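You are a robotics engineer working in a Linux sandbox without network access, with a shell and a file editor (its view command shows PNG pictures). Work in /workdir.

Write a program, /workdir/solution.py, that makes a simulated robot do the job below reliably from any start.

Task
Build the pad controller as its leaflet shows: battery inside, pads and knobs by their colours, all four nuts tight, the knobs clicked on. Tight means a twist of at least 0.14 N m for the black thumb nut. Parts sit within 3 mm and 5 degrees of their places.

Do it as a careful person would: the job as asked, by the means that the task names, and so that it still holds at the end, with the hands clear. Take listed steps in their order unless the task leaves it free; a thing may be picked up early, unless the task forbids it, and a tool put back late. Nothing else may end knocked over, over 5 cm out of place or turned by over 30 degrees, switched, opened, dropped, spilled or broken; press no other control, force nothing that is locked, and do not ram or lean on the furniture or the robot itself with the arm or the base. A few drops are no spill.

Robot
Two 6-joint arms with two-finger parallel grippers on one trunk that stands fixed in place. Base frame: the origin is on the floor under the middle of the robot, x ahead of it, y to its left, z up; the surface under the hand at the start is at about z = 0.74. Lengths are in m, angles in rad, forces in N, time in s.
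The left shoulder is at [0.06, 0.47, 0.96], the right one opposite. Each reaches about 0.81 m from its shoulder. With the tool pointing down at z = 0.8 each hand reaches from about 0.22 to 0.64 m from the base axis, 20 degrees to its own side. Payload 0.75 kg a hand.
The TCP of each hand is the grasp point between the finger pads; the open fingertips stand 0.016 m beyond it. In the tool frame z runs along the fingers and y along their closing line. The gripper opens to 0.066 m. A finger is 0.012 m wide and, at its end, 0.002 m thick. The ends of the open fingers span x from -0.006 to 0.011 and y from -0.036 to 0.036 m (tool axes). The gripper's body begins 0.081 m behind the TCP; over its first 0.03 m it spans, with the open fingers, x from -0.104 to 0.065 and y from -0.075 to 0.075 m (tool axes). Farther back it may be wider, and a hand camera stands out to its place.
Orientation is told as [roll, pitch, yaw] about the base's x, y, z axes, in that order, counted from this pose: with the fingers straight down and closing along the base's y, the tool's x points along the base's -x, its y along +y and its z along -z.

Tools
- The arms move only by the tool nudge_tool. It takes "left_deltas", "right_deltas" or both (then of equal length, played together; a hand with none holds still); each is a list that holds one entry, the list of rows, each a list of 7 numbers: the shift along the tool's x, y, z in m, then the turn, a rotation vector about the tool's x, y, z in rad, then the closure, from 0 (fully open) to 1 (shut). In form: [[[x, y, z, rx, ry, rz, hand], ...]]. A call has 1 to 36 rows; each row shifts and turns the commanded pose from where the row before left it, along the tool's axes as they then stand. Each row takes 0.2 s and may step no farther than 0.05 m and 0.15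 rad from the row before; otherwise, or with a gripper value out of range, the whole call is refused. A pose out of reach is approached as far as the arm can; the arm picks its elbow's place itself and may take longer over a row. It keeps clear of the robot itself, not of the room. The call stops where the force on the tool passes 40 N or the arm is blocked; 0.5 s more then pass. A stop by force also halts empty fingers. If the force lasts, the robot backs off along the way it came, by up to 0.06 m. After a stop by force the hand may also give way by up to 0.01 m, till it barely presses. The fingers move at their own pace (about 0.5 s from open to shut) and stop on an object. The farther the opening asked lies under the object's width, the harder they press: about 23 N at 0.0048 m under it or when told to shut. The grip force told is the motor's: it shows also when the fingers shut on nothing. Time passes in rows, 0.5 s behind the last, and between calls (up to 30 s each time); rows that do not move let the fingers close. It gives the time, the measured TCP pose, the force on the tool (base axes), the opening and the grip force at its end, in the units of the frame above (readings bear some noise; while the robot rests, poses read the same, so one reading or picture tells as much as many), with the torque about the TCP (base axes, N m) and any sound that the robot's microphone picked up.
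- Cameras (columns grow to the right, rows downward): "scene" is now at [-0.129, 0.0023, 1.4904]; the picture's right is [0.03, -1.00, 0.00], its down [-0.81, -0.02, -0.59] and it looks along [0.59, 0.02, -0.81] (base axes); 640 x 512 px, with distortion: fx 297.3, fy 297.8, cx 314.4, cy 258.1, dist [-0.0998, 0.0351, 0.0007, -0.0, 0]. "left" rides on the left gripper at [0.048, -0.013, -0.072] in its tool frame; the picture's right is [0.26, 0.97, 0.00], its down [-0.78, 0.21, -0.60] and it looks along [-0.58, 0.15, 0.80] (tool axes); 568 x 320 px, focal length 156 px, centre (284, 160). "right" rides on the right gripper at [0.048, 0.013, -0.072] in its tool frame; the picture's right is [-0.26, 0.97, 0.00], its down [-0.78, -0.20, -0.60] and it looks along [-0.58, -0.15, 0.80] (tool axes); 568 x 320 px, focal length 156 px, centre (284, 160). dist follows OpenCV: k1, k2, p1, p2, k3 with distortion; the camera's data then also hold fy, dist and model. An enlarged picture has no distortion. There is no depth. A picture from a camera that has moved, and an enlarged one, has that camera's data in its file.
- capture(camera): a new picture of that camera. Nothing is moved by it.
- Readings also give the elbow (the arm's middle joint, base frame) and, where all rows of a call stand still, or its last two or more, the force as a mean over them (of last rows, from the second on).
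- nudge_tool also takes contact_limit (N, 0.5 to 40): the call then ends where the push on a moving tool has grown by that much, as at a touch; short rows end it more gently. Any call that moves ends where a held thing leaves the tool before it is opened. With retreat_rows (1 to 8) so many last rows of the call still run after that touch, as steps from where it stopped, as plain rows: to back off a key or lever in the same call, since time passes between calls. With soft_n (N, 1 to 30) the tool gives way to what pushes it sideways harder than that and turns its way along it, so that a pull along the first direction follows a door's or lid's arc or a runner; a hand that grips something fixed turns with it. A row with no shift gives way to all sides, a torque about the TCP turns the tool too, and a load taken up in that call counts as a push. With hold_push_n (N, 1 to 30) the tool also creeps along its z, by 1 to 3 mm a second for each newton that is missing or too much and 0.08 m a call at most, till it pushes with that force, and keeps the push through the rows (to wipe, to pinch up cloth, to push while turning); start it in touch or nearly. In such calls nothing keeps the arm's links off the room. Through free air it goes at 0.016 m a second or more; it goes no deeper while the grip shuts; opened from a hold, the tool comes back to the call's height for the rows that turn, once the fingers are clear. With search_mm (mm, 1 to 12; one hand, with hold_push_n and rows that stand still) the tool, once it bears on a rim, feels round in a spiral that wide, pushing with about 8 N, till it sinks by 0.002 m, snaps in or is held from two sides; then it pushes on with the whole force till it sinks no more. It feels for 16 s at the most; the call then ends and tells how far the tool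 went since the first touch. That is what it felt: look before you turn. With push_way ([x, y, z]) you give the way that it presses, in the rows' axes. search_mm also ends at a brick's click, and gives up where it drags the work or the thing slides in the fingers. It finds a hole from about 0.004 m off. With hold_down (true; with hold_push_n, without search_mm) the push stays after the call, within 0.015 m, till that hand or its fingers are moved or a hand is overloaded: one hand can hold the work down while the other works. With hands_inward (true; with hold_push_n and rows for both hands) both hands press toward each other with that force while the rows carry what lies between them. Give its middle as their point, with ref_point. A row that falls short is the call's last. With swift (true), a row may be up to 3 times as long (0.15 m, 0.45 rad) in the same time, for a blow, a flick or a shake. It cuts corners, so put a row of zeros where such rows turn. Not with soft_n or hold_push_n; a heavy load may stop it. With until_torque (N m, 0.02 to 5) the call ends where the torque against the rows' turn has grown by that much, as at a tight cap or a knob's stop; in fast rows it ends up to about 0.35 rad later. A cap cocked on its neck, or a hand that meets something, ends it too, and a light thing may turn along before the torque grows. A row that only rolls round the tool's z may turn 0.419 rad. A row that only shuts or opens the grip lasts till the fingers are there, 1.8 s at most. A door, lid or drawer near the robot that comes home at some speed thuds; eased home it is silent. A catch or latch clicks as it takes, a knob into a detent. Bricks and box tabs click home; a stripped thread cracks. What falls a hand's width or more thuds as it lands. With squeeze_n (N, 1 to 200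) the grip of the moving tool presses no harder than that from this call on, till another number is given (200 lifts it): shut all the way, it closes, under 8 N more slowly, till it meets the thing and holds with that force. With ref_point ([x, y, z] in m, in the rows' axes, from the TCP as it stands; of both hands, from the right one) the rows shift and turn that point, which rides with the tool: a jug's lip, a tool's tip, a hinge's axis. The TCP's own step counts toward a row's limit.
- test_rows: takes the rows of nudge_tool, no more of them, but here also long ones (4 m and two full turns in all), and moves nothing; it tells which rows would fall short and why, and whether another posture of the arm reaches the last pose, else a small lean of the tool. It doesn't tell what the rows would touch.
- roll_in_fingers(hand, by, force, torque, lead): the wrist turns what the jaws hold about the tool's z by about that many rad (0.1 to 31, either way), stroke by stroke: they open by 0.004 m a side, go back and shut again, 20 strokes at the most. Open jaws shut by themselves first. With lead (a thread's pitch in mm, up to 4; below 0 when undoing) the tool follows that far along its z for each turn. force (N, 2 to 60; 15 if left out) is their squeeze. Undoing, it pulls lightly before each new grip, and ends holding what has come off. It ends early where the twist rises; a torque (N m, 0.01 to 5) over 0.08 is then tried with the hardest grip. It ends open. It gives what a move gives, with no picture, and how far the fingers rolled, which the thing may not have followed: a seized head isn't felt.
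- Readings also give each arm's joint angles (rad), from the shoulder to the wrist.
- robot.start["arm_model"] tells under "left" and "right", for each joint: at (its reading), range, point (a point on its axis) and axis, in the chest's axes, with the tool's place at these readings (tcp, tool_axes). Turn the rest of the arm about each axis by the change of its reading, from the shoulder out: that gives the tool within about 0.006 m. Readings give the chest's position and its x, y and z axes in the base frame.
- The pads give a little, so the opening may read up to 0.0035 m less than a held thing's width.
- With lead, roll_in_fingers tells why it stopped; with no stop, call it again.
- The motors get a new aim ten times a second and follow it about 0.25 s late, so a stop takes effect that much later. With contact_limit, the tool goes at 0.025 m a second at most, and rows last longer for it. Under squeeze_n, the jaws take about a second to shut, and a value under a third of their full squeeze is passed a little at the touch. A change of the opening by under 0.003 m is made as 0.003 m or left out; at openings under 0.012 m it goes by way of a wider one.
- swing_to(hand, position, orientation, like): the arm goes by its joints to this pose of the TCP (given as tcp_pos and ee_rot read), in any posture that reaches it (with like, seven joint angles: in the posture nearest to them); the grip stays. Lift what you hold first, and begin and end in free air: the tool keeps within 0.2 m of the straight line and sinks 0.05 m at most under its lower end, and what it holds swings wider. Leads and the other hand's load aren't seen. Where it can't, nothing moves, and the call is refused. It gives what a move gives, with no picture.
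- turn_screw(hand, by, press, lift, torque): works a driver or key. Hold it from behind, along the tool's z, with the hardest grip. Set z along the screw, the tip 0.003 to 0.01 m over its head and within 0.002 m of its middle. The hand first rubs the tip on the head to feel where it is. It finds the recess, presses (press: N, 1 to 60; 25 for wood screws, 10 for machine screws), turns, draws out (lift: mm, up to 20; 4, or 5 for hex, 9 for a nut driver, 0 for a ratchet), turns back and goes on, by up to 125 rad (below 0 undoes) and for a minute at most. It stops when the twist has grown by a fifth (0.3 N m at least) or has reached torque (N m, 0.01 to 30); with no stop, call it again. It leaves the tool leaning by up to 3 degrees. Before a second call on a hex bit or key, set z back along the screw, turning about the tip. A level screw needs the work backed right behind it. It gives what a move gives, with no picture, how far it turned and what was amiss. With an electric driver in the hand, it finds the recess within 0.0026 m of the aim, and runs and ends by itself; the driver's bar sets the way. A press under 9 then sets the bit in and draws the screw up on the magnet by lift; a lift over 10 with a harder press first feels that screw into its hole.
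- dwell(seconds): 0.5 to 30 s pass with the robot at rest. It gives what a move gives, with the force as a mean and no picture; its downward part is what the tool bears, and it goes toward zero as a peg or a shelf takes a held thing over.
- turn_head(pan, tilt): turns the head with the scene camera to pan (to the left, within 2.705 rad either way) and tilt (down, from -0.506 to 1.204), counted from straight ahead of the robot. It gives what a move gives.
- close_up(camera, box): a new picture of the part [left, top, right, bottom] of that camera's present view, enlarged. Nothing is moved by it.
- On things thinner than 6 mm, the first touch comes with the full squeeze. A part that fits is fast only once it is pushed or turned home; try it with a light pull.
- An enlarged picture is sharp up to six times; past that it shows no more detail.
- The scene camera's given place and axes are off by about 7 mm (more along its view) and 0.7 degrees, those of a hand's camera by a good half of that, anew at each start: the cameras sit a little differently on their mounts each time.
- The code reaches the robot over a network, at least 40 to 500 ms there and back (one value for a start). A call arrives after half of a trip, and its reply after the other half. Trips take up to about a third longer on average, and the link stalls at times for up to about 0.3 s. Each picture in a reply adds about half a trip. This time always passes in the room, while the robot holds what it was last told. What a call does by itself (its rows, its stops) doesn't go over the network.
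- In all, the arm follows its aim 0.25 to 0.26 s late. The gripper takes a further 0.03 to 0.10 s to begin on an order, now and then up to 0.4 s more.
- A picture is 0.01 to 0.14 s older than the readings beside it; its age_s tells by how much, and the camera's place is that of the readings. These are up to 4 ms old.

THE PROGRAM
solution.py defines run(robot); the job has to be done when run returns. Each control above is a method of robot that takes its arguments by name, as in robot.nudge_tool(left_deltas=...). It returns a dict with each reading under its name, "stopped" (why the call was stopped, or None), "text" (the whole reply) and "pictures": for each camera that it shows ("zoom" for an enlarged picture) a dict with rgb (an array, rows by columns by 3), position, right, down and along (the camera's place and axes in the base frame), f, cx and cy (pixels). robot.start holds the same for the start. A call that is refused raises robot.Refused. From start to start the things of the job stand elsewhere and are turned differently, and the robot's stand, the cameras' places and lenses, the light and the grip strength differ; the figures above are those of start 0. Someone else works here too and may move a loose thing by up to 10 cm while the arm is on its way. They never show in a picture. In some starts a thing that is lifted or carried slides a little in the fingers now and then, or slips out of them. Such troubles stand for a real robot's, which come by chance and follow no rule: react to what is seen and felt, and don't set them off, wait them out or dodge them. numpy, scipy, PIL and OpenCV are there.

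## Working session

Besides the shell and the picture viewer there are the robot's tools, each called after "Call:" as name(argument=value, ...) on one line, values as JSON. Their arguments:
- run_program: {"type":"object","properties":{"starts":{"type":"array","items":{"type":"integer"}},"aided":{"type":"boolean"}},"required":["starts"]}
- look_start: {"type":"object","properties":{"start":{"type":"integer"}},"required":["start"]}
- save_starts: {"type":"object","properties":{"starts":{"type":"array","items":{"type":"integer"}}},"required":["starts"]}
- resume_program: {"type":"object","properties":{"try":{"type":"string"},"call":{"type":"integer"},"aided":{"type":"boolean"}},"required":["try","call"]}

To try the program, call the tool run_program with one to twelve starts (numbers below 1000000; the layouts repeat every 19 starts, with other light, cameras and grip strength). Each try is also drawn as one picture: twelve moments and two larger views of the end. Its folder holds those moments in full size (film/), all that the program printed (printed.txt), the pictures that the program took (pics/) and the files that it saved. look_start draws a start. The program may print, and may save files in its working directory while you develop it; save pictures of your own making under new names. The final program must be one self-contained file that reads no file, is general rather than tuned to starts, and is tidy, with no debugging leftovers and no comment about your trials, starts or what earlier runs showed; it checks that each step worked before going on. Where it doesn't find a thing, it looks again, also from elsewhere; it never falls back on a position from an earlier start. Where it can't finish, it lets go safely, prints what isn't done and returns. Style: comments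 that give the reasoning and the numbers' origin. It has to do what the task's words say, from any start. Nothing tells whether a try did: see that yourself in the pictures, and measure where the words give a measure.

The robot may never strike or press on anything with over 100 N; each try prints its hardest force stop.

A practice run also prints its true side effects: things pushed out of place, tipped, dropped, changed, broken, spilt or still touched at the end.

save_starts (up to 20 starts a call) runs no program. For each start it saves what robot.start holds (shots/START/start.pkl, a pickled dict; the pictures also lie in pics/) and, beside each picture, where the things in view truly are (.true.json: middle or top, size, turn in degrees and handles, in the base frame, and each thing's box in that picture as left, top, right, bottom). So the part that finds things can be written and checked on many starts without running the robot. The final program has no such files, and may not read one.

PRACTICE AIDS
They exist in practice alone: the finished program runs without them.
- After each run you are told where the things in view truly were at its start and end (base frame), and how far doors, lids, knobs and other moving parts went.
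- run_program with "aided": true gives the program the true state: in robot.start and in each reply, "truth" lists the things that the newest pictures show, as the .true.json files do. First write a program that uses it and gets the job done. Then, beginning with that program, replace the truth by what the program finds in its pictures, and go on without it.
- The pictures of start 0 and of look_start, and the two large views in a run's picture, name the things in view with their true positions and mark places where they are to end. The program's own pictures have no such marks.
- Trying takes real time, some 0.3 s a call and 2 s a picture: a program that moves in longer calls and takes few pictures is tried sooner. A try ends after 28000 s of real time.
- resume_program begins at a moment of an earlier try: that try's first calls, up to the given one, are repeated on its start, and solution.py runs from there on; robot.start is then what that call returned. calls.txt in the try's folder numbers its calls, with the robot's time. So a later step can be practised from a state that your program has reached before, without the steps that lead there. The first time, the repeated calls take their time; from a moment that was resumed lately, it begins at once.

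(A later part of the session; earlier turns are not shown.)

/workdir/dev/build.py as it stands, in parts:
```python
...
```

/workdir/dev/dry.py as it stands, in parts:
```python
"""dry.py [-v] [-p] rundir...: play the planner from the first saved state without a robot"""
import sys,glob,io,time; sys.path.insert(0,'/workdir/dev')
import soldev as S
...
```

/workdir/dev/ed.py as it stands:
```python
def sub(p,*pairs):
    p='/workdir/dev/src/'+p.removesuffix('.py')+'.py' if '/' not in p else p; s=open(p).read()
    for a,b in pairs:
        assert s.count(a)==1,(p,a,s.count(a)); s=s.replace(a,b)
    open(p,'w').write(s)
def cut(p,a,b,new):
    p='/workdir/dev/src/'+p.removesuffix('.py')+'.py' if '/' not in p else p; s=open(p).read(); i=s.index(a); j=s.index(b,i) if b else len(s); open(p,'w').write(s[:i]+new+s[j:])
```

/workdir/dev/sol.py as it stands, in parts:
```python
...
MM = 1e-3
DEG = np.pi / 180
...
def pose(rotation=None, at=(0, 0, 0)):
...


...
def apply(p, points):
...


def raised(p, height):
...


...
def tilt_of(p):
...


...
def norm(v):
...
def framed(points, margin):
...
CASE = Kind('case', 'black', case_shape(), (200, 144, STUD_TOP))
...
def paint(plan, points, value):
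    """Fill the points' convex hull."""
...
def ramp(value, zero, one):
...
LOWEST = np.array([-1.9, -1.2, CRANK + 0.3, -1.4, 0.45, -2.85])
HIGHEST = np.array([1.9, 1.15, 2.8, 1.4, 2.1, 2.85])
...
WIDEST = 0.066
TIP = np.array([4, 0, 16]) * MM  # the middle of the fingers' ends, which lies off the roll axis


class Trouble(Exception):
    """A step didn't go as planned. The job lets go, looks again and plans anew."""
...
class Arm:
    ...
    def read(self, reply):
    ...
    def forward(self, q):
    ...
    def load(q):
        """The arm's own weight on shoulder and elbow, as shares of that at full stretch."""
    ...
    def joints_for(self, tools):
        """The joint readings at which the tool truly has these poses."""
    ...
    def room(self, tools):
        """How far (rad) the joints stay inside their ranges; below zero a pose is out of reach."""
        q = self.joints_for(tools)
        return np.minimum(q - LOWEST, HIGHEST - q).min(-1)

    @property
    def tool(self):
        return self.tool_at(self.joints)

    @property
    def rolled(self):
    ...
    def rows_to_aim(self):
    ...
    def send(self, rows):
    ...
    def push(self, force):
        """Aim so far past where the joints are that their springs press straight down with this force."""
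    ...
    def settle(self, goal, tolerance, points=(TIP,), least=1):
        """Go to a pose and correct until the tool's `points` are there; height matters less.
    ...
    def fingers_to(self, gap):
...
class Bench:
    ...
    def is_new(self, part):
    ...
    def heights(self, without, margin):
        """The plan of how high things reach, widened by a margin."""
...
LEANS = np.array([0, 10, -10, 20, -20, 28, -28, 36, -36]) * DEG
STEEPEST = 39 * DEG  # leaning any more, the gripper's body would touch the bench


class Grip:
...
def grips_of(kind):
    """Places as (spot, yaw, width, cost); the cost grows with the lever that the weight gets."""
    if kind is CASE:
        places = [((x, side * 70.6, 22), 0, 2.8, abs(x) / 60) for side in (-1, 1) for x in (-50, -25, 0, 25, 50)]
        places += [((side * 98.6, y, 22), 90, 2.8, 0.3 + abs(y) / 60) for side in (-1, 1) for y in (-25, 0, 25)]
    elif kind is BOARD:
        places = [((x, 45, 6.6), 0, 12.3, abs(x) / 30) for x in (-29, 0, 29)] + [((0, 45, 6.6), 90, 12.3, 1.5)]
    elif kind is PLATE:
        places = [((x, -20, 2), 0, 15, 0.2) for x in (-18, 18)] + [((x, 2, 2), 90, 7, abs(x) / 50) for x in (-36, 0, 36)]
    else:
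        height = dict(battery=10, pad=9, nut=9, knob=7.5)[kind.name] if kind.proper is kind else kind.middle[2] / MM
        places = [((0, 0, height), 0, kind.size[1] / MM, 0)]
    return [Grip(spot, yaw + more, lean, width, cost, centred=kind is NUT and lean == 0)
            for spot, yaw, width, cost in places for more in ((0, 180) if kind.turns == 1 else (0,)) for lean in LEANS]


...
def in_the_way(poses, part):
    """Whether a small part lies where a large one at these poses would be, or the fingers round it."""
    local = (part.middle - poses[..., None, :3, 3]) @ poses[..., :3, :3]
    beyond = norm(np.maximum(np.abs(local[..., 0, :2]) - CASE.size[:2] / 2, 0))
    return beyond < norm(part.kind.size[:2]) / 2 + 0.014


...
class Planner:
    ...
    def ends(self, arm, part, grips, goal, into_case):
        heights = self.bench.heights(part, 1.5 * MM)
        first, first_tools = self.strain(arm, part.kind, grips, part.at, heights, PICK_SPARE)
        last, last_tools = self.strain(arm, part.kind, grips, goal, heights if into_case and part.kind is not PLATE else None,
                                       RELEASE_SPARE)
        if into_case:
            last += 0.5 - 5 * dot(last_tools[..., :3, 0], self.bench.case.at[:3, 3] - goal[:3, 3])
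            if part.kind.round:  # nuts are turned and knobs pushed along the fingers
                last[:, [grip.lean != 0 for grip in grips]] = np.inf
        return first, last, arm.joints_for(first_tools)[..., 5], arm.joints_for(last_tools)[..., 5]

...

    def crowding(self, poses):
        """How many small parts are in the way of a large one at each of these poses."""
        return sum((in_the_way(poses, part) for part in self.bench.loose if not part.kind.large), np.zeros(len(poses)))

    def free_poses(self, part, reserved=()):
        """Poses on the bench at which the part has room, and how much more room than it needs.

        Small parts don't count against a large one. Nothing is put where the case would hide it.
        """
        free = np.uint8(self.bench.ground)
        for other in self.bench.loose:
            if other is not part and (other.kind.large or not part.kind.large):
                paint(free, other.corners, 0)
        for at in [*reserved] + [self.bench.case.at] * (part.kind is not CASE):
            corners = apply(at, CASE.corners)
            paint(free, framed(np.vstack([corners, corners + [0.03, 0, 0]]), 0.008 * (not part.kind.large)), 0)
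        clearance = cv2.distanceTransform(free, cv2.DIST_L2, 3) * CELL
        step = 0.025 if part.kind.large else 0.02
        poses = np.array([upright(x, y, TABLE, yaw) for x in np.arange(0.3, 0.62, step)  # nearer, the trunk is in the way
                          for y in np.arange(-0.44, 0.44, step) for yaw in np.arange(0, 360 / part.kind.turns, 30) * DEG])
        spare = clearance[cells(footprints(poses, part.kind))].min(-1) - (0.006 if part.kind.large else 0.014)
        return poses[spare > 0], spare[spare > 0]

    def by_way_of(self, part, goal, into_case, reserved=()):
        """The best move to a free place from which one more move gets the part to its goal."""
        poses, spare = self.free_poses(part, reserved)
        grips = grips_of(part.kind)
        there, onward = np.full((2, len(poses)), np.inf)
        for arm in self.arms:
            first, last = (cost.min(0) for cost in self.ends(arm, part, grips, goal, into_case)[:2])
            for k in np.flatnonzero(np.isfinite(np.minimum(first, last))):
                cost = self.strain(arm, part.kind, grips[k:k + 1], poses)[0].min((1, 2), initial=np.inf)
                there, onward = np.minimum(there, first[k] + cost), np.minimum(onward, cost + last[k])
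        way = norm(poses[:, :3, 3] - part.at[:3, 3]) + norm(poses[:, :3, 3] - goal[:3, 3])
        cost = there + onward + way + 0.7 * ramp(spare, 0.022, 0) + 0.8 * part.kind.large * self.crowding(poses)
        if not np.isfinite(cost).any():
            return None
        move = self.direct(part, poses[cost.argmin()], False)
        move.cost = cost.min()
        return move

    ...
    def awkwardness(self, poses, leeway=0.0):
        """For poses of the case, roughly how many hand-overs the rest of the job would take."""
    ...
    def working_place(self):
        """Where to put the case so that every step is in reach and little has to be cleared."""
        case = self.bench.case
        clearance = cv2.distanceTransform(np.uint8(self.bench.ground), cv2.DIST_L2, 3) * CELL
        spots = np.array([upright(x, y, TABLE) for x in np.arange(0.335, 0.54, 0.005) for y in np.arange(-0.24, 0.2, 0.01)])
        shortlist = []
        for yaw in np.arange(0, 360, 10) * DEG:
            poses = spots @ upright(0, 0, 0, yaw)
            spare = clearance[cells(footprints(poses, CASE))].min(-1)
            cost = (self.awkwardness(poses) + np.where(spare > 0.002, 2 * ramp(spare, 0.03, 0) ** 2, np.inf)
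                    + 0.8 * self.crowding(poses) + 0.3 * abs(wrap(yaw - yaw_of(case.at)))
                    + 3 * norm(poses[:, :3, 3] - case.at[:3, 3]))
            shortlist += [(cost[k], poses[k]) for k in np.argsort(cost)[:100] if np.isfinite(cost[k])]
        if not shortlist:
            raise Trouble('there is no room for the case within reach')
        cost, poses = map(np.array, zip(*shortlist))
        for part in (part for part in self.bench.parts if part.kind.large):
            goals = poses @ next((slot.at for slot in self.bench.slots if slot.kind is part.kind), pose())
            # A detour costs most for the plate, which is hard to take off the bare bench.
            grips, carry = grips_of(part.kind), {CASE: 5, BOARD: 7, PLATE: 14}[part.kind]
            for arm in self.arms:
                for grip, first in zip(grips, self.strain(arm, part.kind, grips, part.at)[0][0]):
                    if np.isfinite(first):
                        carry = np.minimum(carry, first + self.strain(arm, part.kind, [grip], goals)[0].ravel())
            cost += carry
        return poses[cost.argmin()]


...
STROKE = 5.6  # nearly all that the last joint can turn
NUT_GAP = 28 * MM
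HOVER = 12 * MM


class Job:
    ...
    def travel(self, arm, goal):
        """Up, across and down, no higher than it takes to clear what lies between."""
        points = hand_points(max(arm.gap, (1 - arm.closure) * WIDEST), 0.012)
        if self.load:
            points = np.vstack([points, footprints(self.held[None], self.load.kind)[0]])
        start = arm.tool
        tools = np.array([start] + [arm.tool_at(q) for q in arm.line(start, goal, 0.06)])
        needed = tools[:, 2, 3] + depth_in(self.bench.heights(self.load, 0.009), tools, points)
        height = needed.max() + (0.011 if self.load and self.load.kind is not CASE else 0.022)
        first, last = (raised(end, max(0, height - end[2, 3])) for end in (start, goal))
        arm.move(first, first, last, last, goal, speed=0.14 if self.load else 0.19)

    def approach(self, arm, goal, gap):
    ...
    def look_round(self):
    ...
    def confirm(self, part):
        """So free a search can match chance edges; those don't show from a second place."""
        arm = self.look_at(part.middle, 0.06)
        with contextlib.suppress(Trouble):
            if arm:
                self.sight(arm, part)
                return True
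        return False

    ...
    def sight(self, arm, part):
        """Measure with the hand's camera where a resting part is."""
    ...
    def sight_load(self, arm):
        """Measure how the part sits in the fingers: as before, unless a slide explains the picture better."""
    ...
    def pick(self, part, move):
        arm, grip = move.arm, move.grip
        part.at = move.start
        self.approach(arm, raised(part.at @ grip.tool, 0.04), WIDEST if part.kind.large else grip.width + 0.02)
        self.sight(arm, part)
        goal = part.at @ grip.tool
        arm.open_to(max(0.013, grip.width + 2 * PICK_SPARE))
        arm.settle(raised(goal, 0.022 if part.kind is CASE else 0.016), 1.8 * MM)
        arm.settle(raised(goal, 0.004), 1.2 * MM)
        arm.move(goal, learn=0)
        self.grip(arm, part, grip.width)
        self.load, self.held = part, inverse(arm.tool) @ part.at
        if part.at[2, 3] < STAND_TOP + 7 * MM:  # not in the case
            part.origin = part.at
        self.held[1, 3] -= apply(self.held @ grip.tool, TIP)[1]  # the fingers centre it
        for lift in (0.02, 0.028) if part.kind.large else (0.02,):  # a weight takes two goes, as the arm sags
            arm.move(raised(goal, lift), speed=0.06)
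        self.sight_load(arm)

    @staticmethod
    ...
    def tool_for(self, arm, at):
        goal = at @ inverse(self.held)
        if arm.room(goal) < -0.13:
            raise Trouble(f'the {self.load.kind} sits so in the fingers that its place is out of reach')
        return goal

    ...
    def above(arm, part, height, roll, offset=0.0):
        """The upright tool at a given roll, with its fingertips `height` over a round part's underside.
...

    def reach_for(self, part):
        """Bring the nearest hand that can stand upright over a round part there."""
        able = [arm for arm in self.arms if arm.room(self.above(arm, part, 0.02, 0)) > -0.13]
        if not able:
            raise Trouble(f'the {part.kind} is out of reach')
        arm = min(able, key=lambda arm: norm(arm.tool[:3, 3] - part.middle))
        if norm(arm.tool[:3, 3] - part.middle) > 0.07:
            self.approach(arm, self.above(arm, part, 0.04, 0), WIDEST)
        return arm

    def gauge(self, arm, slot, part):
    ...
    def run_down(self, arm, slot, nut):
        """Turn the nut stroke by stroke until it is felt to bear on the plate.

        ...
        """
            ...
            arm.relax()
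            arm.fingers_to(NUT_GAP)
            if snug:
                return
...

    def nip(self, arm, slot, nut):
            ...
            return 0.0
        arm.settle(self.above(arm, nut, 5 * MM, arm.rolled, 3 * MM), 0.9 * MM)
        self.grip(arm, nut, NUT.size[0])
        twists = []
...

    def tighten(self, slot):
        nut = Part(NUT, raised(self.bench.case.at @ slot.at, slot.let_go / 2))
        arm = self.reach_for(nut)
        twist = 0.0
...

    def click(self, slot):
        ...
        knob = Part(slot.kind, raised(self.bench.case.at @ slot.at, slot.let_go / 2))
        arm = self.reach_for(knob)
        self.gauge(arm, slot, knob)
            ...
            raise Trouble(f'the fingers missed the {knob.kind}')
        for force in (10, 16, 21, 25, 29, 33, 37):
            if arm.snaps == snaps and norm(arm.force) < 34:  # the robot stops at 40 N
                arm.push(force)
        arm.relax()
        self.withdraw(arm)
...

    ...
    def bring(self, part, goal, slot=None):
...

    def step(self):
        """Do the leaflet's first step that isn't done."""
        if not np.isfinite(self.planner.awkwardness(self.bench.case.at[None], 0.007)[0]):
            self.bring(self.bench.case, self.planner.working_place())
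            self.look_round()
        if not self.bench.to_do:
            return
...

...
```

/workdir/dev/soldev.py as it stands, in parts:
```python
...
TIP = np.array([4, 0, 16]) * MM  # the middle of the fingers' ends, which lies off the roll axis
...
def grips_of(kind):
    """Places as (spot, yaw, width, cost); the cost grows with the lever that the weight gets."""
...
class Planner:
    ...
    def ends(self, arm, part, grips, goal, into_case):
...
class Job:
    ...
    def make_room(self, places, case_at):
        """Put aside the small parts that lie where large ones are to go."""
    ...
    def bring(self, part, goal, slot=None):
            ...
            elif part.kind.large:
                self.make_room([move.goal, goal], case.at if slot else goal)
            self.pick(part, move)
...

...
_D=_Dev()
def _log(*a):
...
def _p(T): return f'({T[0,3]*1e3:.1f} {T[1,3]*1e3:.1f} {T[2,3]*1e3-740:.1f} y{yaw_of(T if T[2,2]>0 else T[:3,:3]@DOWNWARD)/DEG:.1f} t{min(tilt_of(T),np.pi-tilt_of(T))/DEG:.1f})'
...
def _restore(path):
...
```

```bash
cd /workdir; cp -r dev/src dev/src_bak7; grep -h "not where it was" runs/027_start*/trace.txt | awk '{print $1,$2,$6,$7}' | tr '\n' ';'; echo; cat > /tmp/e.py <<'E'
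import sys; sys.path.insert(0,'/workdir/dev')
from ed import *
sub('60_arm',
("""TIP = np.array([4, 0, 16]) * MM  # the middle of the fingers' ends, which lies off the roll axis
""","""TIP = np.array([4, 0, 16]) * MM  # the middle of the fingers' ends, which lies off the roll axis
HEEL = np.array([-104, 0, -81]) * MM  # where the gripper's body stands out most
DECK_FRONT, DECK_TOP = 0.21, 0.83  # the trunk that the arms stand on, with the distance the robot keeps from it
"""),
("""        \"\"\"How far (rad) the joints stay inside their ranges; below zero a pose is out of reach.\"\"\"
        q = self.joints_for(tools)
        return np.minimum(q - LOWEST, HIGHEST - q).min(-1)
""","""        \"\"\"How far (rad) the joints stay inside their ranges; below zero a pose is out of reach.

        The gripper's distance from the deck counts as well, with 0.2 rad for a centimetre.
        \"\"\"
        q = self.joints_for(tools)
        heel = tools[..., :3, :3] @ HEEL + tools[..., :3, 3]
        clear = np.maximum(heel[..., 0] - DECK_FRONT, heel[..., 2] - DECK_TOP)
        return np.minimum(np.minimum(q - LOWEST, HIGHEST - q).min(-1), 20 * clear)
"""))
sub('75_planning',
("""STEEPEST = 39 * DEG  # leaning any more, the gripper's body would touch the bench
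""","""STEEPEST = 39 * DEG  # leaning any more, the gripper's body would touch the bench
SHADOW = np.array([[0, 0, 0], [0.03, 0, 0]])  # so far behind the case, head and hands can't get at a part
"""),
("""0.3 + abs(y) / 60) for side in (-1, 1) for y in (-25, 0, 25)]""","""0.8 + abs(y) / 60) for side in (-1, 1) for y in (-24, -12, 0, 12, 24)]"""),
("""    local = (part.middle - poses[..., None, :3, 3]) @ poses[..., :3, :3]
    beyond = norm(np.maximum(np.abs(local[..., 0, :2]) - CASE.size[:2] / 2, 0))
""","""    local = (part.middle - SHADOW - poses[..., None, :3, 3]) @ poses[..., :3, :3]
    beyond = norm(np.maximum(np.abs(local[..., :2]) - CASE.size[:2] / 2, 0)).min(-1)
"""),
("""        heights = self.bench.heights(part, 1.5 * MM)
""","""        heights = self.bench.heights(None if part.kind is CASE else part, 1.5 * MM)  # the case's studs are in the way
"""),
("""            corners = apply(at, CASE.corners)
            paint(free, framed(np.vstack([corners, corners + [0.03, 0, 0]]), 0.008 * (not part.kind.large)), 0)
""","""            corners = np.vstack(apply(at, CASE.corners) + SHADOW[:, None])
            paint(free, framed(corners, 0.008 * (not part.kind.large)), 0)
"""))
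sub('80_job',
("""NUT_GAP = 28 * MM
""","""NUT_GAP, NIP_GAP = 38 * MM, 28 * MM  # as wide as the nearest shaft and, lower down, the nearest pad allow
"""),
("""        height = needed.max() + (0.011 if self.load and self.load.kind is not CASE else 0.022)
        first, last = (raised(end, max(0, height - end[2, 3])) for end in (start, goal))
        arm.move(first, first, last, last, goal, speed=0.14 if self.load else 0.19)
""","""        # Parts go low, so as not to fall far if they slip. The case is all that a stretched arm can lift.
        clearance, speed = (0.022, 0.19) if not self.load else (0.022, 0.06) if self.load.kind is CASE else (0.011, 0.14)
        first, last = (raised(end, max(0, needed.max() + clearance - end[2, 3])) for end in (start, goal))
        arm.move(first, first, last, last, goal, speed=speed)
"""),
("""                self.sight(arm, part)
                return True
""","""                self.sight(arm, part)
                return self.bench.is_new(part)
"""),
("""        for lift in (0.02, 0.028) if part.kind.large else (0.02,):  # a weight takes two goes, as the arm sags
            arm.move(raised(goal, lift), speed=0.06)
        self.sight_load(arm)
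""","""        rested = part.corners
        for lift in np.arange(0.02, 0.07, 0.012):  # how far a part droops shows only once it hangs free
            arm.move(raised(goal, lift), speed=0.06)
            self.sight_load(arm)
            if (part.corners - rested)[:, 2].min() > 6 * MM:
                break
"""),
("""        arm.settle(self.above(arm, nut, 5 * MM, arm.rolled, 3 * MM), 0.9 * MM)
""","""        arm.fingers_to(NIP_GAP)
        arm.settle(self.above(arm, nut, 5 * MM, arm.rolled, 3 * MM), 0.9 * MM)
"""),
("""        arm.fingers_to(NUT_GAP)
        return np.mean""","""        arm.fingers_to(NIP_GAP)
        return np.mean"""),
("""        for force in (10, 16, 21, 25, 29, 33, 37):
            if arm.snaps == snaps and norm(arm.force) < 34:  # the robot stops at 40 N
                arm.push(force)
""","""        # The joints' friction takes up to a third of each push, and the robot stops at a reading of 40 N.
        with contextlib.suppress(Trouble):
            for force in (10, 16, 21, 25, 29, 33, 37, 41, 45):
                if arm.snaps == snaps and norm(arm.force) < 34 and norm((arm.tool - top)[:2, 3]) < 4 * MM:
                    arm.push(force)
"""),
("""        \"\"\"Bring the nearest hand that can stand upright over a round part there.\"\"\"
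        able = [arm for arm in self.arms if arm.room(self.above(arm, part, 0.02, 0)) > -0.13]
        if not able:
            raise Trouble(f'the {part.kind} is out of reach')
        arm = min(able, key=lambda arm: norm(arm.tool[:3, 3] - part.middle))
        if norm(arm.tool[:3, 3] - part.middle) > 0.07:
            self.approach(arm, self.above(arm, part, 0.04, 0), WIDEST)
        return arm
""","""        \"\"\"Get a hand upright over a round part: the one that is there, unless it has less room than `least`.\"\"\"
        rooms = {arm: arm.room(self.above(arm, part, 0.02, 0)) for arm in self.arms}
        for arm in self.arms:
            if rooms[arm] > least and norm(arm.tool[:3, 3] - part.middle) < 0.07:
                return arm
        arm = max(rooms, key=rooms.get)
        if rooms[arm] < STRETCHED:
            raise Trouble(f'the {part.kind} is out of reach')
        self.approach(arm, self.above(arm, part, 0.04, 0), WIDEST)
        return arm
"""),
("def reach_for(self, part):","def reach_for(self, part, least):"),
("self.reach_for(nut)","self.reach_for(nut, STRETCHED)"),
("self.reach_for(knob)","self.reach_for(knob, 0.25)  # a straight arm pushes askew"),
("if arm.room(goal) < -0.13:","if arm.room(goal) < STRETCHED:"),
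("HOVER = 12 * MM\n","HOVER = 12 * MM\nSTRETCHED = -0.13  # what the joints can go past their narrowed ranges\n"),
("""    def step(self):
        \"\"\"Do the leaflet's first step that isn't done.\"\"\"
        if not np.isfinite(self.planner.awkwardness(self.bench.case.at[None], 0.007)[0]):
            self.bring(self.bench.case, self.planner.working_place())
            self.look_round()
""","""    def place_case(self):
        \"\"\"See to it that the case stands level, with all that is left to do on it in reach.\"\"\"
        case = self.bench.case
        for _ in range(5):
            if tilt_of(case.at) > 3 * DEG:  # it has come down on a small part
                move = self.planner.by_way_of(case, self.planner.working_place(), False, [case.at])
                self.bring(case, move.goal if move else case.origin)
            elif np.isinf(self.planner.awkwardness(case.at[None], 0.007)[0]):
                self.bring(case, self.planner.working_place())
            else:
                return
            self.look_round()
        raise Trouble("the case won't stand level within reach")

    def step(self):
        \"\"\"Do the leaflet's first step that isn't done.\"\"\"
        self.place_case()
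"""))
E
python /tmp/e.py && python dev/build.py && ls -d runs/02[2-6]_start* | tr '\n' ' '; python dev/dry.py runs/027_start* | cut -c1-260
```

```text
589 920 case is;1079 1645 orange knob;1093 1700 orange knob;1095 1705 orange knob;1103 1751 orange knob;1112 1783 orange knob;1125 1827 orange knob;1129 1843 orange knob;1131 1848 orange knob;1139 1891 orange knob;1141 1895 orange knob;1150 1925 orange knob;1164 1977 orange knob;1166 1982 orange knob;1174 2023 orange knob;1176 2028 orange knob;1185 2057 orange knob;1198 2098 orange knob;1202 2117 orange knob;1204 2122 orange knob;1208 2134 orange knob;1210 2140 orange knob;1217 2176 orange knob;1219 2180 orange knob;1228 2210 orange knob;1241 2252 orange knob;1245 2271 orange knob;1247 2275 orange knob;1253 2306 orange knob;1258 2329 orange knob;1267 2359 orange knob;1280 2399 orange knob;1284 2418 orange knob;1286 2422 orange knob;1294 2466 orange knob;1296 2470 orange knob;1305 2499 orange knob;103 147 battery is;460 516 case is;737 826 case is;1086 1167 nut is;1099 1198 nut is;109 160 battery is;
runs/022_start1 runs/022_start2 runs/022_start3 runs/022_start4 runs/022_start5 runs/022_start6 runs/022_start7 runs/022_start8 runs/022_start9 runs/023_start8 runs/024_start8 runs/025_start8 runs/026_start6 10 25 moves 4s: case:l2.1/-28/L0.86>(345,-20,-90) boar:l0.8/10/L0.85 [no blue pad is to be seen] [no green pad is to be seen] plat:r0.6/0/L0.91
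11 30 moves 5s: case:r1.7/20/L0.87>(340,40,90) boar:l0.6/0/L0.86 plat:r1.0/0/L0.90
12 25 moves 5s: case:l2.7/-28/L0.86>(365,0,180) boar:l1.7/-20/L0.44 [no yellow pad is to be seen] [no green pad is to be seen] plat:r0.7/0/L0.92
13 27 moves 5s: case:l2.7/-36/L0.86>(340,10,90) boar:l4.6/28/L0.97 plat:r1.2/-10/L0.91
14 27 moves 4s: case:l2.9/-36/L0.86>(365,-10,180) boar:l1.1/10/L0.87 plat:r0.8/0/L0.93
15 26 moves 4s: case:r1.6/20/L0.84>(370,-20,100) boar:l0.6/-10/L0.73 plat:r0.7/0/L0.91
16 28 moves 4s: case:l3.0/-36/L0.87>(365,10,180) boar:l1.2/-10/L0.75 plat:r1.1/-10/L0.90
17 27 moves 4s: case:l1.3/20/L0.86>(345,-10,-90) boar:l0.8/10/L0.82 [no yellow pad is to be seen] plat:r0.6/0/L0.91
18 30 moves 5s: case:r2.2/-28/L0.86>(350,10,-90) boar:l0.8/0/L0.72 plat:r0.6/-10/L0.85
3 30 moves 7s: case:l5.5/-20/L0.87>(425,185,0) case:l0.6/20/L0.81>(380,-60,90) boar:l1.0/-10/L0.92 [no yellow pad is to be seen] plat:r3.3/-28/L0.97
4 9 moves 4s: [there is no room to put the black knob aside]
8 30 moves 7s: case:r6.2/36/L0.89>(425,-390,90) case:r0.5/-10/L0.48>(390,0,90) boar:l0.6/-10/L0.78 [no yellow pad is to be seen] plat:r1.4/0/L0.95
peak MB 135
```

```bash
cd /workdir; ls -d runs/02[01]_start* | tr '\n' ' '; python dev/dry.py runs/022_start{1,2,5,6,7,9} | cut -c1-260; python dev/dry.py -v runs/022_start4 runs/027_start4 | cut -c1-500
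```

```text
runs/020_start0 runs/021_start0 1 27 moves 4s: case:r2.6/-28/L0.87>(340,-20,-90) boar:l0.9/10/L0.79 [no yellow pad is to be seen] plat:r0.6/-10/L0.86
2 28 moves 4s: case:l2.2/-28/L0.87>(355,-30,90) boar:l0.6/0/L0.64 plat:r1.5/-20/L0.93
5 26 moves 4s: case:l0.9/10/L0.85>(355,-40,90) [no board is to be seen] [no red pad is to be seen] [no green pad is to be seen] plat:r0.9/-10/L0.93
6 25 moves 4s: case:l2.5/-28/L0.87>(340,-20,90) boar:l0.6/0/L0.78 [no yellow pad is to be seen] plat:r0.7/0/L0.90
7 30 moves 4s: case:r1.0/10/L0.86>(360,0,90) boar:l0.9/0/L0.85 [no yellow pad is to be seen] plat:r0.8/0/L0.91
9 27 moves 4s: case:l3.0/-28/L0.88>(385,-30,90) boar:l0.6/-10/L0.67 [no yellow pad is to be seen] plat:r1.5/-10/L0.97
peak MB 101
4 9 moves 4s: pad:l0.6/10> pad:r1.4/20> nut:r1.5/20> knob:r0.8/0> nut:r0.6/0> nut:r1.1/0> pad:l1.4/10> batt:r1.3/-10> knob:r0.8/0> [there is no room to put the black knob aside]
4 9 moves 4s: pad:r1.4/20> pad:l0.6/10> nut:r1.5/20> knob:r0.8/0> nut:r0.6/0> nut:r1.1/0> pad:l1.4/10> batt:r1.3/-10> knob:r0.9/0> [there is no room to put the black knob aside]
peak MB 116
```

View /tmp/a.png

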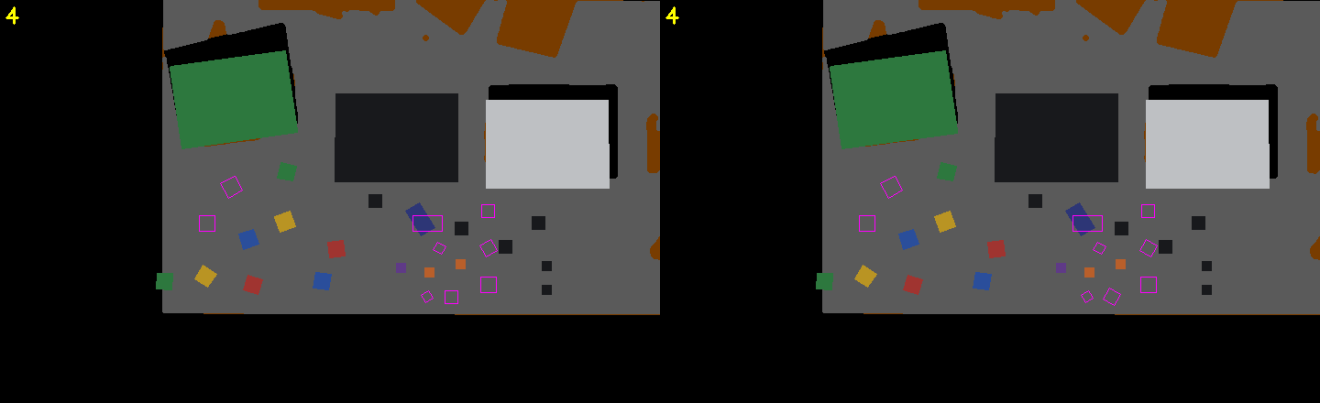

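```bash
cd /workdir; cat > /tmp/e.py <<'E'
import sys; sys.path.insert(0,'/workdir/dev')
from ed import *
sub('75_planning',
("SHADOW = np.array([[0, 0, 0], [0.03, 0, 0]])  #","SHADOW = pose(at=(0.03, 0, 0))  #"),
("""    local = (part.middle - SHADOW - poses[..., None, :3, 3]) @ poses[..., :3, :3]
    beyond = norm(np.maximum(np.abs(local[..., :2]) - CASE.size[:2] / 2, 0)).min(-1)
""","""    local = (part.middle - poses[..., None, :3, 3]) @ poses[..., :3, :3]
    beyond = norm(np.maximum(np.abs(local[..., 0, :2]) - CASE.size[:2] / 2, 0))
"""),
("""        for at in [*reserved] + [self.bench.case.at] * (part.kind is not CASE):
            corners = np.vstack(apply(at, CASE.corners) + SHADOW[:, None])
            paint(free, framed(corners, 0.008 * (not part.kind.large)), 0)
""","""        for at in [*reserved] + [self.bench.case.at, SHADOW @ self.bench.case.at] * (part.kind is not CASE):
            paint(free, framed(apply(at, CASE.corners), 0.008 * (not part.kind.large)), 0)
"""),
("np.arange(-0.44, 0.44, step)","np.arange(-0.54, 0.54, step)"),
("""    def crowding(self, poses):
        \"\"\"How many small parts are in the way of a large one at each of these poses.\"\"\"
        return sum((in_the_way(poses, part) for part in self.bench.loose if not part.kind.large), np.zeros(len(poses)))
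""","""    def crowding(self, poses, beside=pose()):
        \"\"\"How many small parts are in the way of a large one at, or so far beside, each of these poses.\"\"\"
        return sum((in_the_way(poses, part) | in_the_way(beside @ poses, part)
                    for part in self.bench.loose if not part.kind.large), np.zeros(len(poses)))
"""),
("+ 0.8 * self.crowding(poses) + 0.3","+ 0.8 * self.crowding(poses, SHADOW) + 0.3"),
("""for y in (-24, -12, 0, 12, 24)]
""","""for y in (-24, -12, 0, 12, 24)]
        places += [((x, y, 29), yaw, width, cost + 0.7) for (x, y, _), yaw, width, cost in places]
"""))
E
python /tmp/e.py && python dev/build.py; python dev/dry.py runs/027_start{3,4,8,12,13,14,16} runs/022_start{3,4,8,9} | cut -c1-200
```

```text
3 29 moves 10s: case:l5.5/-20/L0.87>(425,185,0) case:l0.6/20/L0.81>(380,-60,90) boar:l1.0/-10/L0.92 [no yellow pad is to be seen] plat:r3.3/-28/L0.97
4 34 moves 10s: case:r9.4/28/L0.90>(450,-415,90) case:r0.4/10/L0.54>(430,-10,90) boar:l3.5/28/L0.94 plat:r1.8/-10/L0.96 nut:r14.8/-36>
8 30 moves 10s: case:r6.2/36/L0.89>(425,-390,90) case:r0.5/-10/L0.48>(390,0,90) boar:l0.6/-10/L0.78 [no yellow pad is to be seen] plat:r1.4/0/L0.95
12 25 moves 5s: case:l2.7/-28/L0.86>(365,0,180) boar:l1.7/-20/L0.44 [no yellow pad is to be seen] [no green pad is to be seen] plat:r0.7/0/L0.92
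13 27 moves 6s: case:l2.7/-36/L0.86>(340,10,90) boar:l4.6/28/L0.97 plat:r1.2/-10/L0.91
14 27 moves 5s: case:l2.9/-36/L0.86>(365,-10,180) boar:l1.1/10/L0.87 plat:r0.8/0/L0.93
16 28 moves 5s: case:l3.0/-36/L0.87>(365,10,180) boar:l1.2/-10/L0.75 plat:r1.1/-10/L0.90
3 29 moves 10s: case:l5.6/20/L0.86>(425,185,0) case:l0.6/20/L0.81>(380,-60,90) boar:l1.0/-10/L0.92 [no yellow pad is to be seen] plat:r3.3/-28/L0.97
4 34 moves 11s: case:r9.3/28/L0.90>(450,-415,90) case:r0.4/10/L0.54>(430,-10,90) boar:l3.5/28/L0.94 plat:r1.8/-10/L0.96 nut:r14.8/-36>
8 30 moves 11s: case:r6.2/36/L0.89>(425,-390,90) case:r0.5/-10/L0.49>(390,0,90) boar:l0.6/-10/L0.78 [no yellow pad is to be seen] plat:r1.3/0/L0.95
9 27 moves 5s: case:l3.0/-28/L0.88>(385,-30,90) boar:l0.6/-10/L0.67 [no yellow pad is to be seen] plat:r1.5/-10/L0.97
peak MB 137
```

```bash
cd /workdir; cat > /tmp/e.py <<'E'
import sys; sys.path.insert(0,'/workdir/dev')
from ed import *
sub('80_job',("self.make_room([move.goal, goal], case.at if slot else goal)","self.make_room([move.goal, goal, SHADOW @ goal], case.at if slot else goal)"))
E
python /tmp/e.py && python dev/build.py; python dev/dry.py -v runs/027_start{4,8} | cut -c1-700; cat > /tmp/q.py <<'E'
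import sys,glob,io; sys.path.insert(0,'/workdir/dev')
import soldev as S
from soldev import *
S._D.txt=io.StringIO(); S._D.robot=None
for st in (4,8):
  job=S._restore(sorted(glob.glob(f'runs/027_start{st}/state_*.pkl'))[0]); b=job.bench; P=job.planner
  g=grips_of(CASE)
  for arm in job.arms:
    first=P.ends(arm,b.case,g,b.case.at,False)[0][0]
    for k in np.argsort(first)[:8]:
        if np.isfinite(first[k]):
            q=arm.joints_for(b.case.at@g[k].tool); print(st,arm.side,f'{first[k]:.1f}',apply(g[k].tool,TIP)*1e3,round(g[k].lean/DEG),q.round(2).tolist(),f'{arm.load(q)[1]:.2f}')
E
python /tmp/q.py
```

```text
4 35 moves 11s: pad:r1.4/20> pad:l0.6/10> nut:r1.5/20> knob:r0.8/0> nut:r0.6/0> nut:r1.1/0> pad:l1.4/10> batt:r1.3/-10> knob:r0.9/0> knob:r1.3/0> case:r9.4/28/L0.90>(450,-415,90) case:r0.4/10/L0.54>(430,-10,90) batt:r0.9/10 boar:l3.5/28/L0.94 pad:r0.3/0 pad:l1.0/-20 pad:l2.1/28 pad:l0.3/0 pad:l3.2/-36 pad:l1.7/-28 pad:l1.1/-20 pad:l0.6/10 plat:r1.8/-10/L0.96 nut:r0.2/0 nut:r3.4/-36> nut:l0.1/0 nut:r3.7/-36> nut:l0.3/0 nut:r0.1/0 knob:r0.2/0 knob:r0.3/0 knob:r0.4/0 knob:r1.0/0 knob:r3.0/-28> knob:l0.2/0
8 30 moves 11s: pad:r0.6/10> pad:l2.0/20> pad:l0.9/-10> batt:r1.0/10> nut:r0.5/0> pad:l0.9/0> knob:r0.8/0> case:r6.2/36/L0.89>(425,-390,90) case:r0.5/-10/L0.48>(390,0,90) batt:r0.7/10 boar:l0.6/-10/L0.78 pad:l1.0/-20 pad:r0.4/0 pad:l0.5/0 pad:l0.2/0 pad:l1.6/-28 pad:l1.0/-20 [no yellow pad is to be seen] pad:l0.4/0 plat:r1.4/0/L0.95 nut:r-0.0/0 nut:r2.3/-28> nut:l0.1/0 nut:r2.3/-28> nut:l0.0/0 nut:r0.1/0 knob:r0.4/0 knob:r1.1/0 knob:r0.3/0 knob:r0.4/0 knob:r1.2/0
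peak MB 131
4 right 1.9 [98.6 -9.6 20.9] -36 [0.52, 0.91, 1.23, -0.6, 0.57, 1.0] 0.87
4 right 2.0 [ 98.6 -22.1  27.3] 28 [0.51, 0.89, 1.19, -0.36, 0.7, -2.36] 0.88
4 right 2.1 [98.6  2.4 20.9] 36 [0.52, 0.93, 1.19, -0.59, 0.57, -2.16] 0.88
4 right 2.1 [98.6 -9.6 27.9] 36 [0.53, 0.88, 1.27, -0.62, 0.56, -2.12] 0.86
4 right 2.1 [ 98.6 -21.6  27.9] -36 [0.53, 0.86, 1.3, -0.63, 0.56, 1.04] 0.85
4 right 2.2 [98.6 -9.6 27.9] -36 [0.52, 0.89, 1.23, -0.59, 0.58, 0.98] 0.87
4 right 2.2 [ 98.6 -21.6  27.9] 36 [0.54, 0.85, 1.33, -0.66, 0.54, -2.06] 0.84
4 right 2.2 [ 98.6 -22.1  20.3] -28 [0.51, 0.92, 1.15, -0.35, 0.71, 0.77] 0.89
8 right 2.6 [98.6 -9.6 20.9] -36 [0.53, 0.92, 1.19, -0.36, 0.49, 0.57] 0.88
8 right 2.6 [ 98.6 -21.6  27.9] -36 [0.54, 0.87, 1.27, -0.39, 0.46, 0.6] 0.86
8 right 2.7 [98.6 -9.6 27.9] 36 [0.54, 0.9, 1.23, -0.38, 0.47, -2.55] 0.87
8 right 2.8 [ 98.6 -22.1  27.3] 28 [0.53, 0.91, 1.15, -0.21, 0.66, -2.72] 0.89
8 right 2.9 [98.6 -9.6 27.9] -36 [0.53, 0.91, 1.19, -0.35, 0.5, 0.56] 0.88
8 right 2.9 [98.6  2.4 20.9] 36 [0.53, 0.95, 1.15, -0.35, 0.5, -2.59] 0.89
8 right 3.0 [ 98.6 -22.1  20.3] -28 [0.53, 0.94, 1.1, -0.2, 0.68, 0.41] 0.90
8 right 3.2 [98.6  2.4 27.9] 36 [0.53, 0.94, 1.15, -0.34, 0.51, -2.6] 0.89
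```

View /tmp/a.png

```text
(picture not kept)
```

```bash
cd /workdir; cat > /tmp/e.py <<'E'
import sys; sys.path.insert(0,'/workdir/dev')
from ed import *
cut('75_planning',"    def crowding(","    def free_poses(",'''    def crowding(self, *places):
        """How many small parts are in the way of a large one at any of the places, for arrays of these."""
        places = np.array(np.broadcast_arrays(*places))
        return sum((in_the_way(places, part).any(0) for part in self.bench.loose if not part.kind.large),
                   np.zeros(places.shape[1:-2]))

''')
sub('75_planning',
("self.crowding(poses, SHADOW)","self.crowding(poses, SHADOW @ poses)"),
("""        cost = there + onward + way + 0.7 * ramp(spare, 0.022, 0) + 0.8 * part.kind.large * self.crowding(poses)
""","""        cost = there + onward + way + 0.7 * ramp(spare, 0.022, 0)
        if part.kind.large:
            cost += self.crowding(poses, goal, SHADOW @ goal) - self.crowding(goal, SHADOW @ goal)
"""))
E
python /tmp/e.py && python dev/build.py; python dev/dry.py runs/027_start{3,4,8,10,11,12,13,14,15,16,17,18} runs/022_start{1,2,3,4,6,7,8,9} | sed 's/\[no [a-z]* pad is to be seen\] //g' | cut -c1-200
```

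```text
3 27 moves 11s: case:l3.7/-28/L0.88>(400,-115,-90) case:r0.5/10/L0.86>(380,-60,90) boar:l1.0/-10/L0.92 plat:r3.3/-28/L0.97
4 32 moves 17s: case:r6.7/-36/L0.87>(500,-90,-30) case:r1.4/-10/L0.84>(475,-65,0) case:r1.1/0/L0.86>(430,-10,90) boar:l3.5/28/L0.94 plat:r1.8/-10/L0.96 nut:r3.7/-36>
8 29 moves 11s: case:r5.9/-28/L0.90>(450,-15,-30) case:r1.5/20/L0.85>(390,0,90) boar:l0.6/-10/L0.78 plat:r1.4/0/L0.95
10 25 moves 6s: case:l2.1/-28/L0.86>(345,-20,-90) boar:l0.8/10/L0.85 plat:r0.6/0/L0.91
11 30 moves 6s: case:r1.7/20/L0.87>(340,40,90) boar:l0.6/0/L0.86 plat:r1.0/0/L0.90
12 25 moves 6s: case:l2.7/-28/L0.86>(365,0,180) boar:l1.7/-20/L0.44 plat:r0.7/0/L0.92
13 27 moves 6s: case:l2.7/-36/L0.86>(340,10,90) boar:l4.6/28/L0.97 plat:r1.2/-10/L0.91
14 27 moves 6s: case:l2.9/-36/L0.86>(365,-10,180) boar:l1.1/10/L0.87 plat:r0.8/0/L0.93
15 26 moves 6s: case:r1.6/20/L0.84>(370,-20,100) boar:l0.6/-10/L0.73 plat:r0.7/0/L0.91
16 28 moves 5s: case:l3.0/-36/L0.87>(365,10,180) boar:l1.2/-10/L0.75 plat:r1.1/-10/L0.90
17 27 moves 5s: case:l1.3/20/L0.86>(345,-10,-90) boar:l0.8/10/L0.82 plat:r0.6/0/L0.91
18 30 moves 6s: case:r2.2/-28/L0.86>(350,10,-90) boar:l0.8/0/L0.72 plat:r0.6/-10/L0.85
1 27 moves 5s: case:r2.6/-28/L0.87>(340,-20,-90) boar:l0.9/10/L0.79 plat:r0.6/-10/L0.86
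2 28 moves 6s: case:l2.2/-28/L0.87>(355,-30,90) boar:l0.6/0/L0.64 plat:r1.5/-20/L0.93
3 27 moves 10s: case:l3.8/-28/L0.88>(400,-115,-90) case:r0.5/10/L0.86>(380,-60,90) boar:l1.0/-10/L0.92 plat:r3.3/-28/L0.97
4 32 moves 16s: case:r6.6/-36/L0.87>(500,-90,-30) case:r1.4/-10/L0.84>(475,-65,0) case:r1.1/0/L0.86>(430,-10,90) boar:l3.5/28/L0.94 plat:r1.8/-10/L0.96 nut:r3.7/-36>
6 25 moves 5s: case:l2.5/-28/L0.87>(340,-20,90) boar:l0.6/0/L0.78 plat:r0.7/0/L0.90
7 30 moves 6s: case:r1.0/10/L0.86>(360,0,90) boar:l0.9/0/L0.85 plat:r0.8/0/L0.91
8 29 moves 11s: case:r5.9/-28/L0.90>(450,-15,-30) case:r1.5/20/L0.85>(390,0,90) boar:l0.6/-10/L0.78 plat:r1.3/0/L0.95
9 27 moves 5s: case:l3.0/-28/L0.88>(385,-30,90) boar:l0.6/-10/L0.67 plat:r1.5/-10/L0.97
peak MB 160
```

```bash
cd /workdir; cat > dev/exp/drops.py <<'E'

# ---- experiment: open the hand at a random moment of some carries, to exercise the recovery
import zlib
_rng=np.random.default_rng(zlib.crc32(os.path.basename(os.getcwd()).encode()))
_CHANCE=dict(case=0.25,board=0.4,plate=0.4,battery=0.3,pad=0.15,nut=0.2,knob=0.2); _count=collections.Counter()
_travel=Job.travel
def _dropping(job,arm,goal):
    part=job.load
    if not part or _count[part.kind.name]>=(1 if part.kind.large else 2) or _rng.random()>_CHANCE[part.kind.name]: return _travel(job,arm,goal)
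    _count[part.kind.name]+=1
    def follow(path,learn=1.0):
        del arm.follow
        k=_rng.integers(1,len(path)); rows=[]; wide=float(np.clip(1-(arm.gap+0.012)/WIDEST,0,1))
        for i,q in enumerate(path[:k+2]):
            arm.lean,arm.aim=np.clip(0.7*arm.lean+(q-arm.aim)/0.0008,-1,1),q
            rows+=[[*r,1.0 if i<k else wide] for r in arm.rows_to_aim()]
        for a in range(0,len(rows),36):
            r=arm.read(arm.robot.nudge_tool(**{f'{arm.side}_deltas':[rows[a:a+36]]}))
            if r['stopped']: arm.aim,arm.lean,arm.command=arm.joints,np.zeros(6),arm.forward(arm.joints); break
        _log('DROP',part.kind,f'{k}/{len(path)}',_p(arm.tool@job.held))
        arm.send([[0]*6]); raise Trouble('dropped on purpose')
    arm.follow=follow
    return _travel(job,arm,goal)
Job.travel=_dropping
_tighten=Job.tighten
Job.tighten=lambda job,slot:_tighten(job,slot) if slot is job.bench.slots[11] else None
E
cat dev/traced.py; python dev/build.py dev exp=dev/exp/drops.py
```

```text
TRACE_IN=['seat','tighten','click','run_down']; TRACE_OUT=['check_unmoved','gauge','nip','holds_fast']
```

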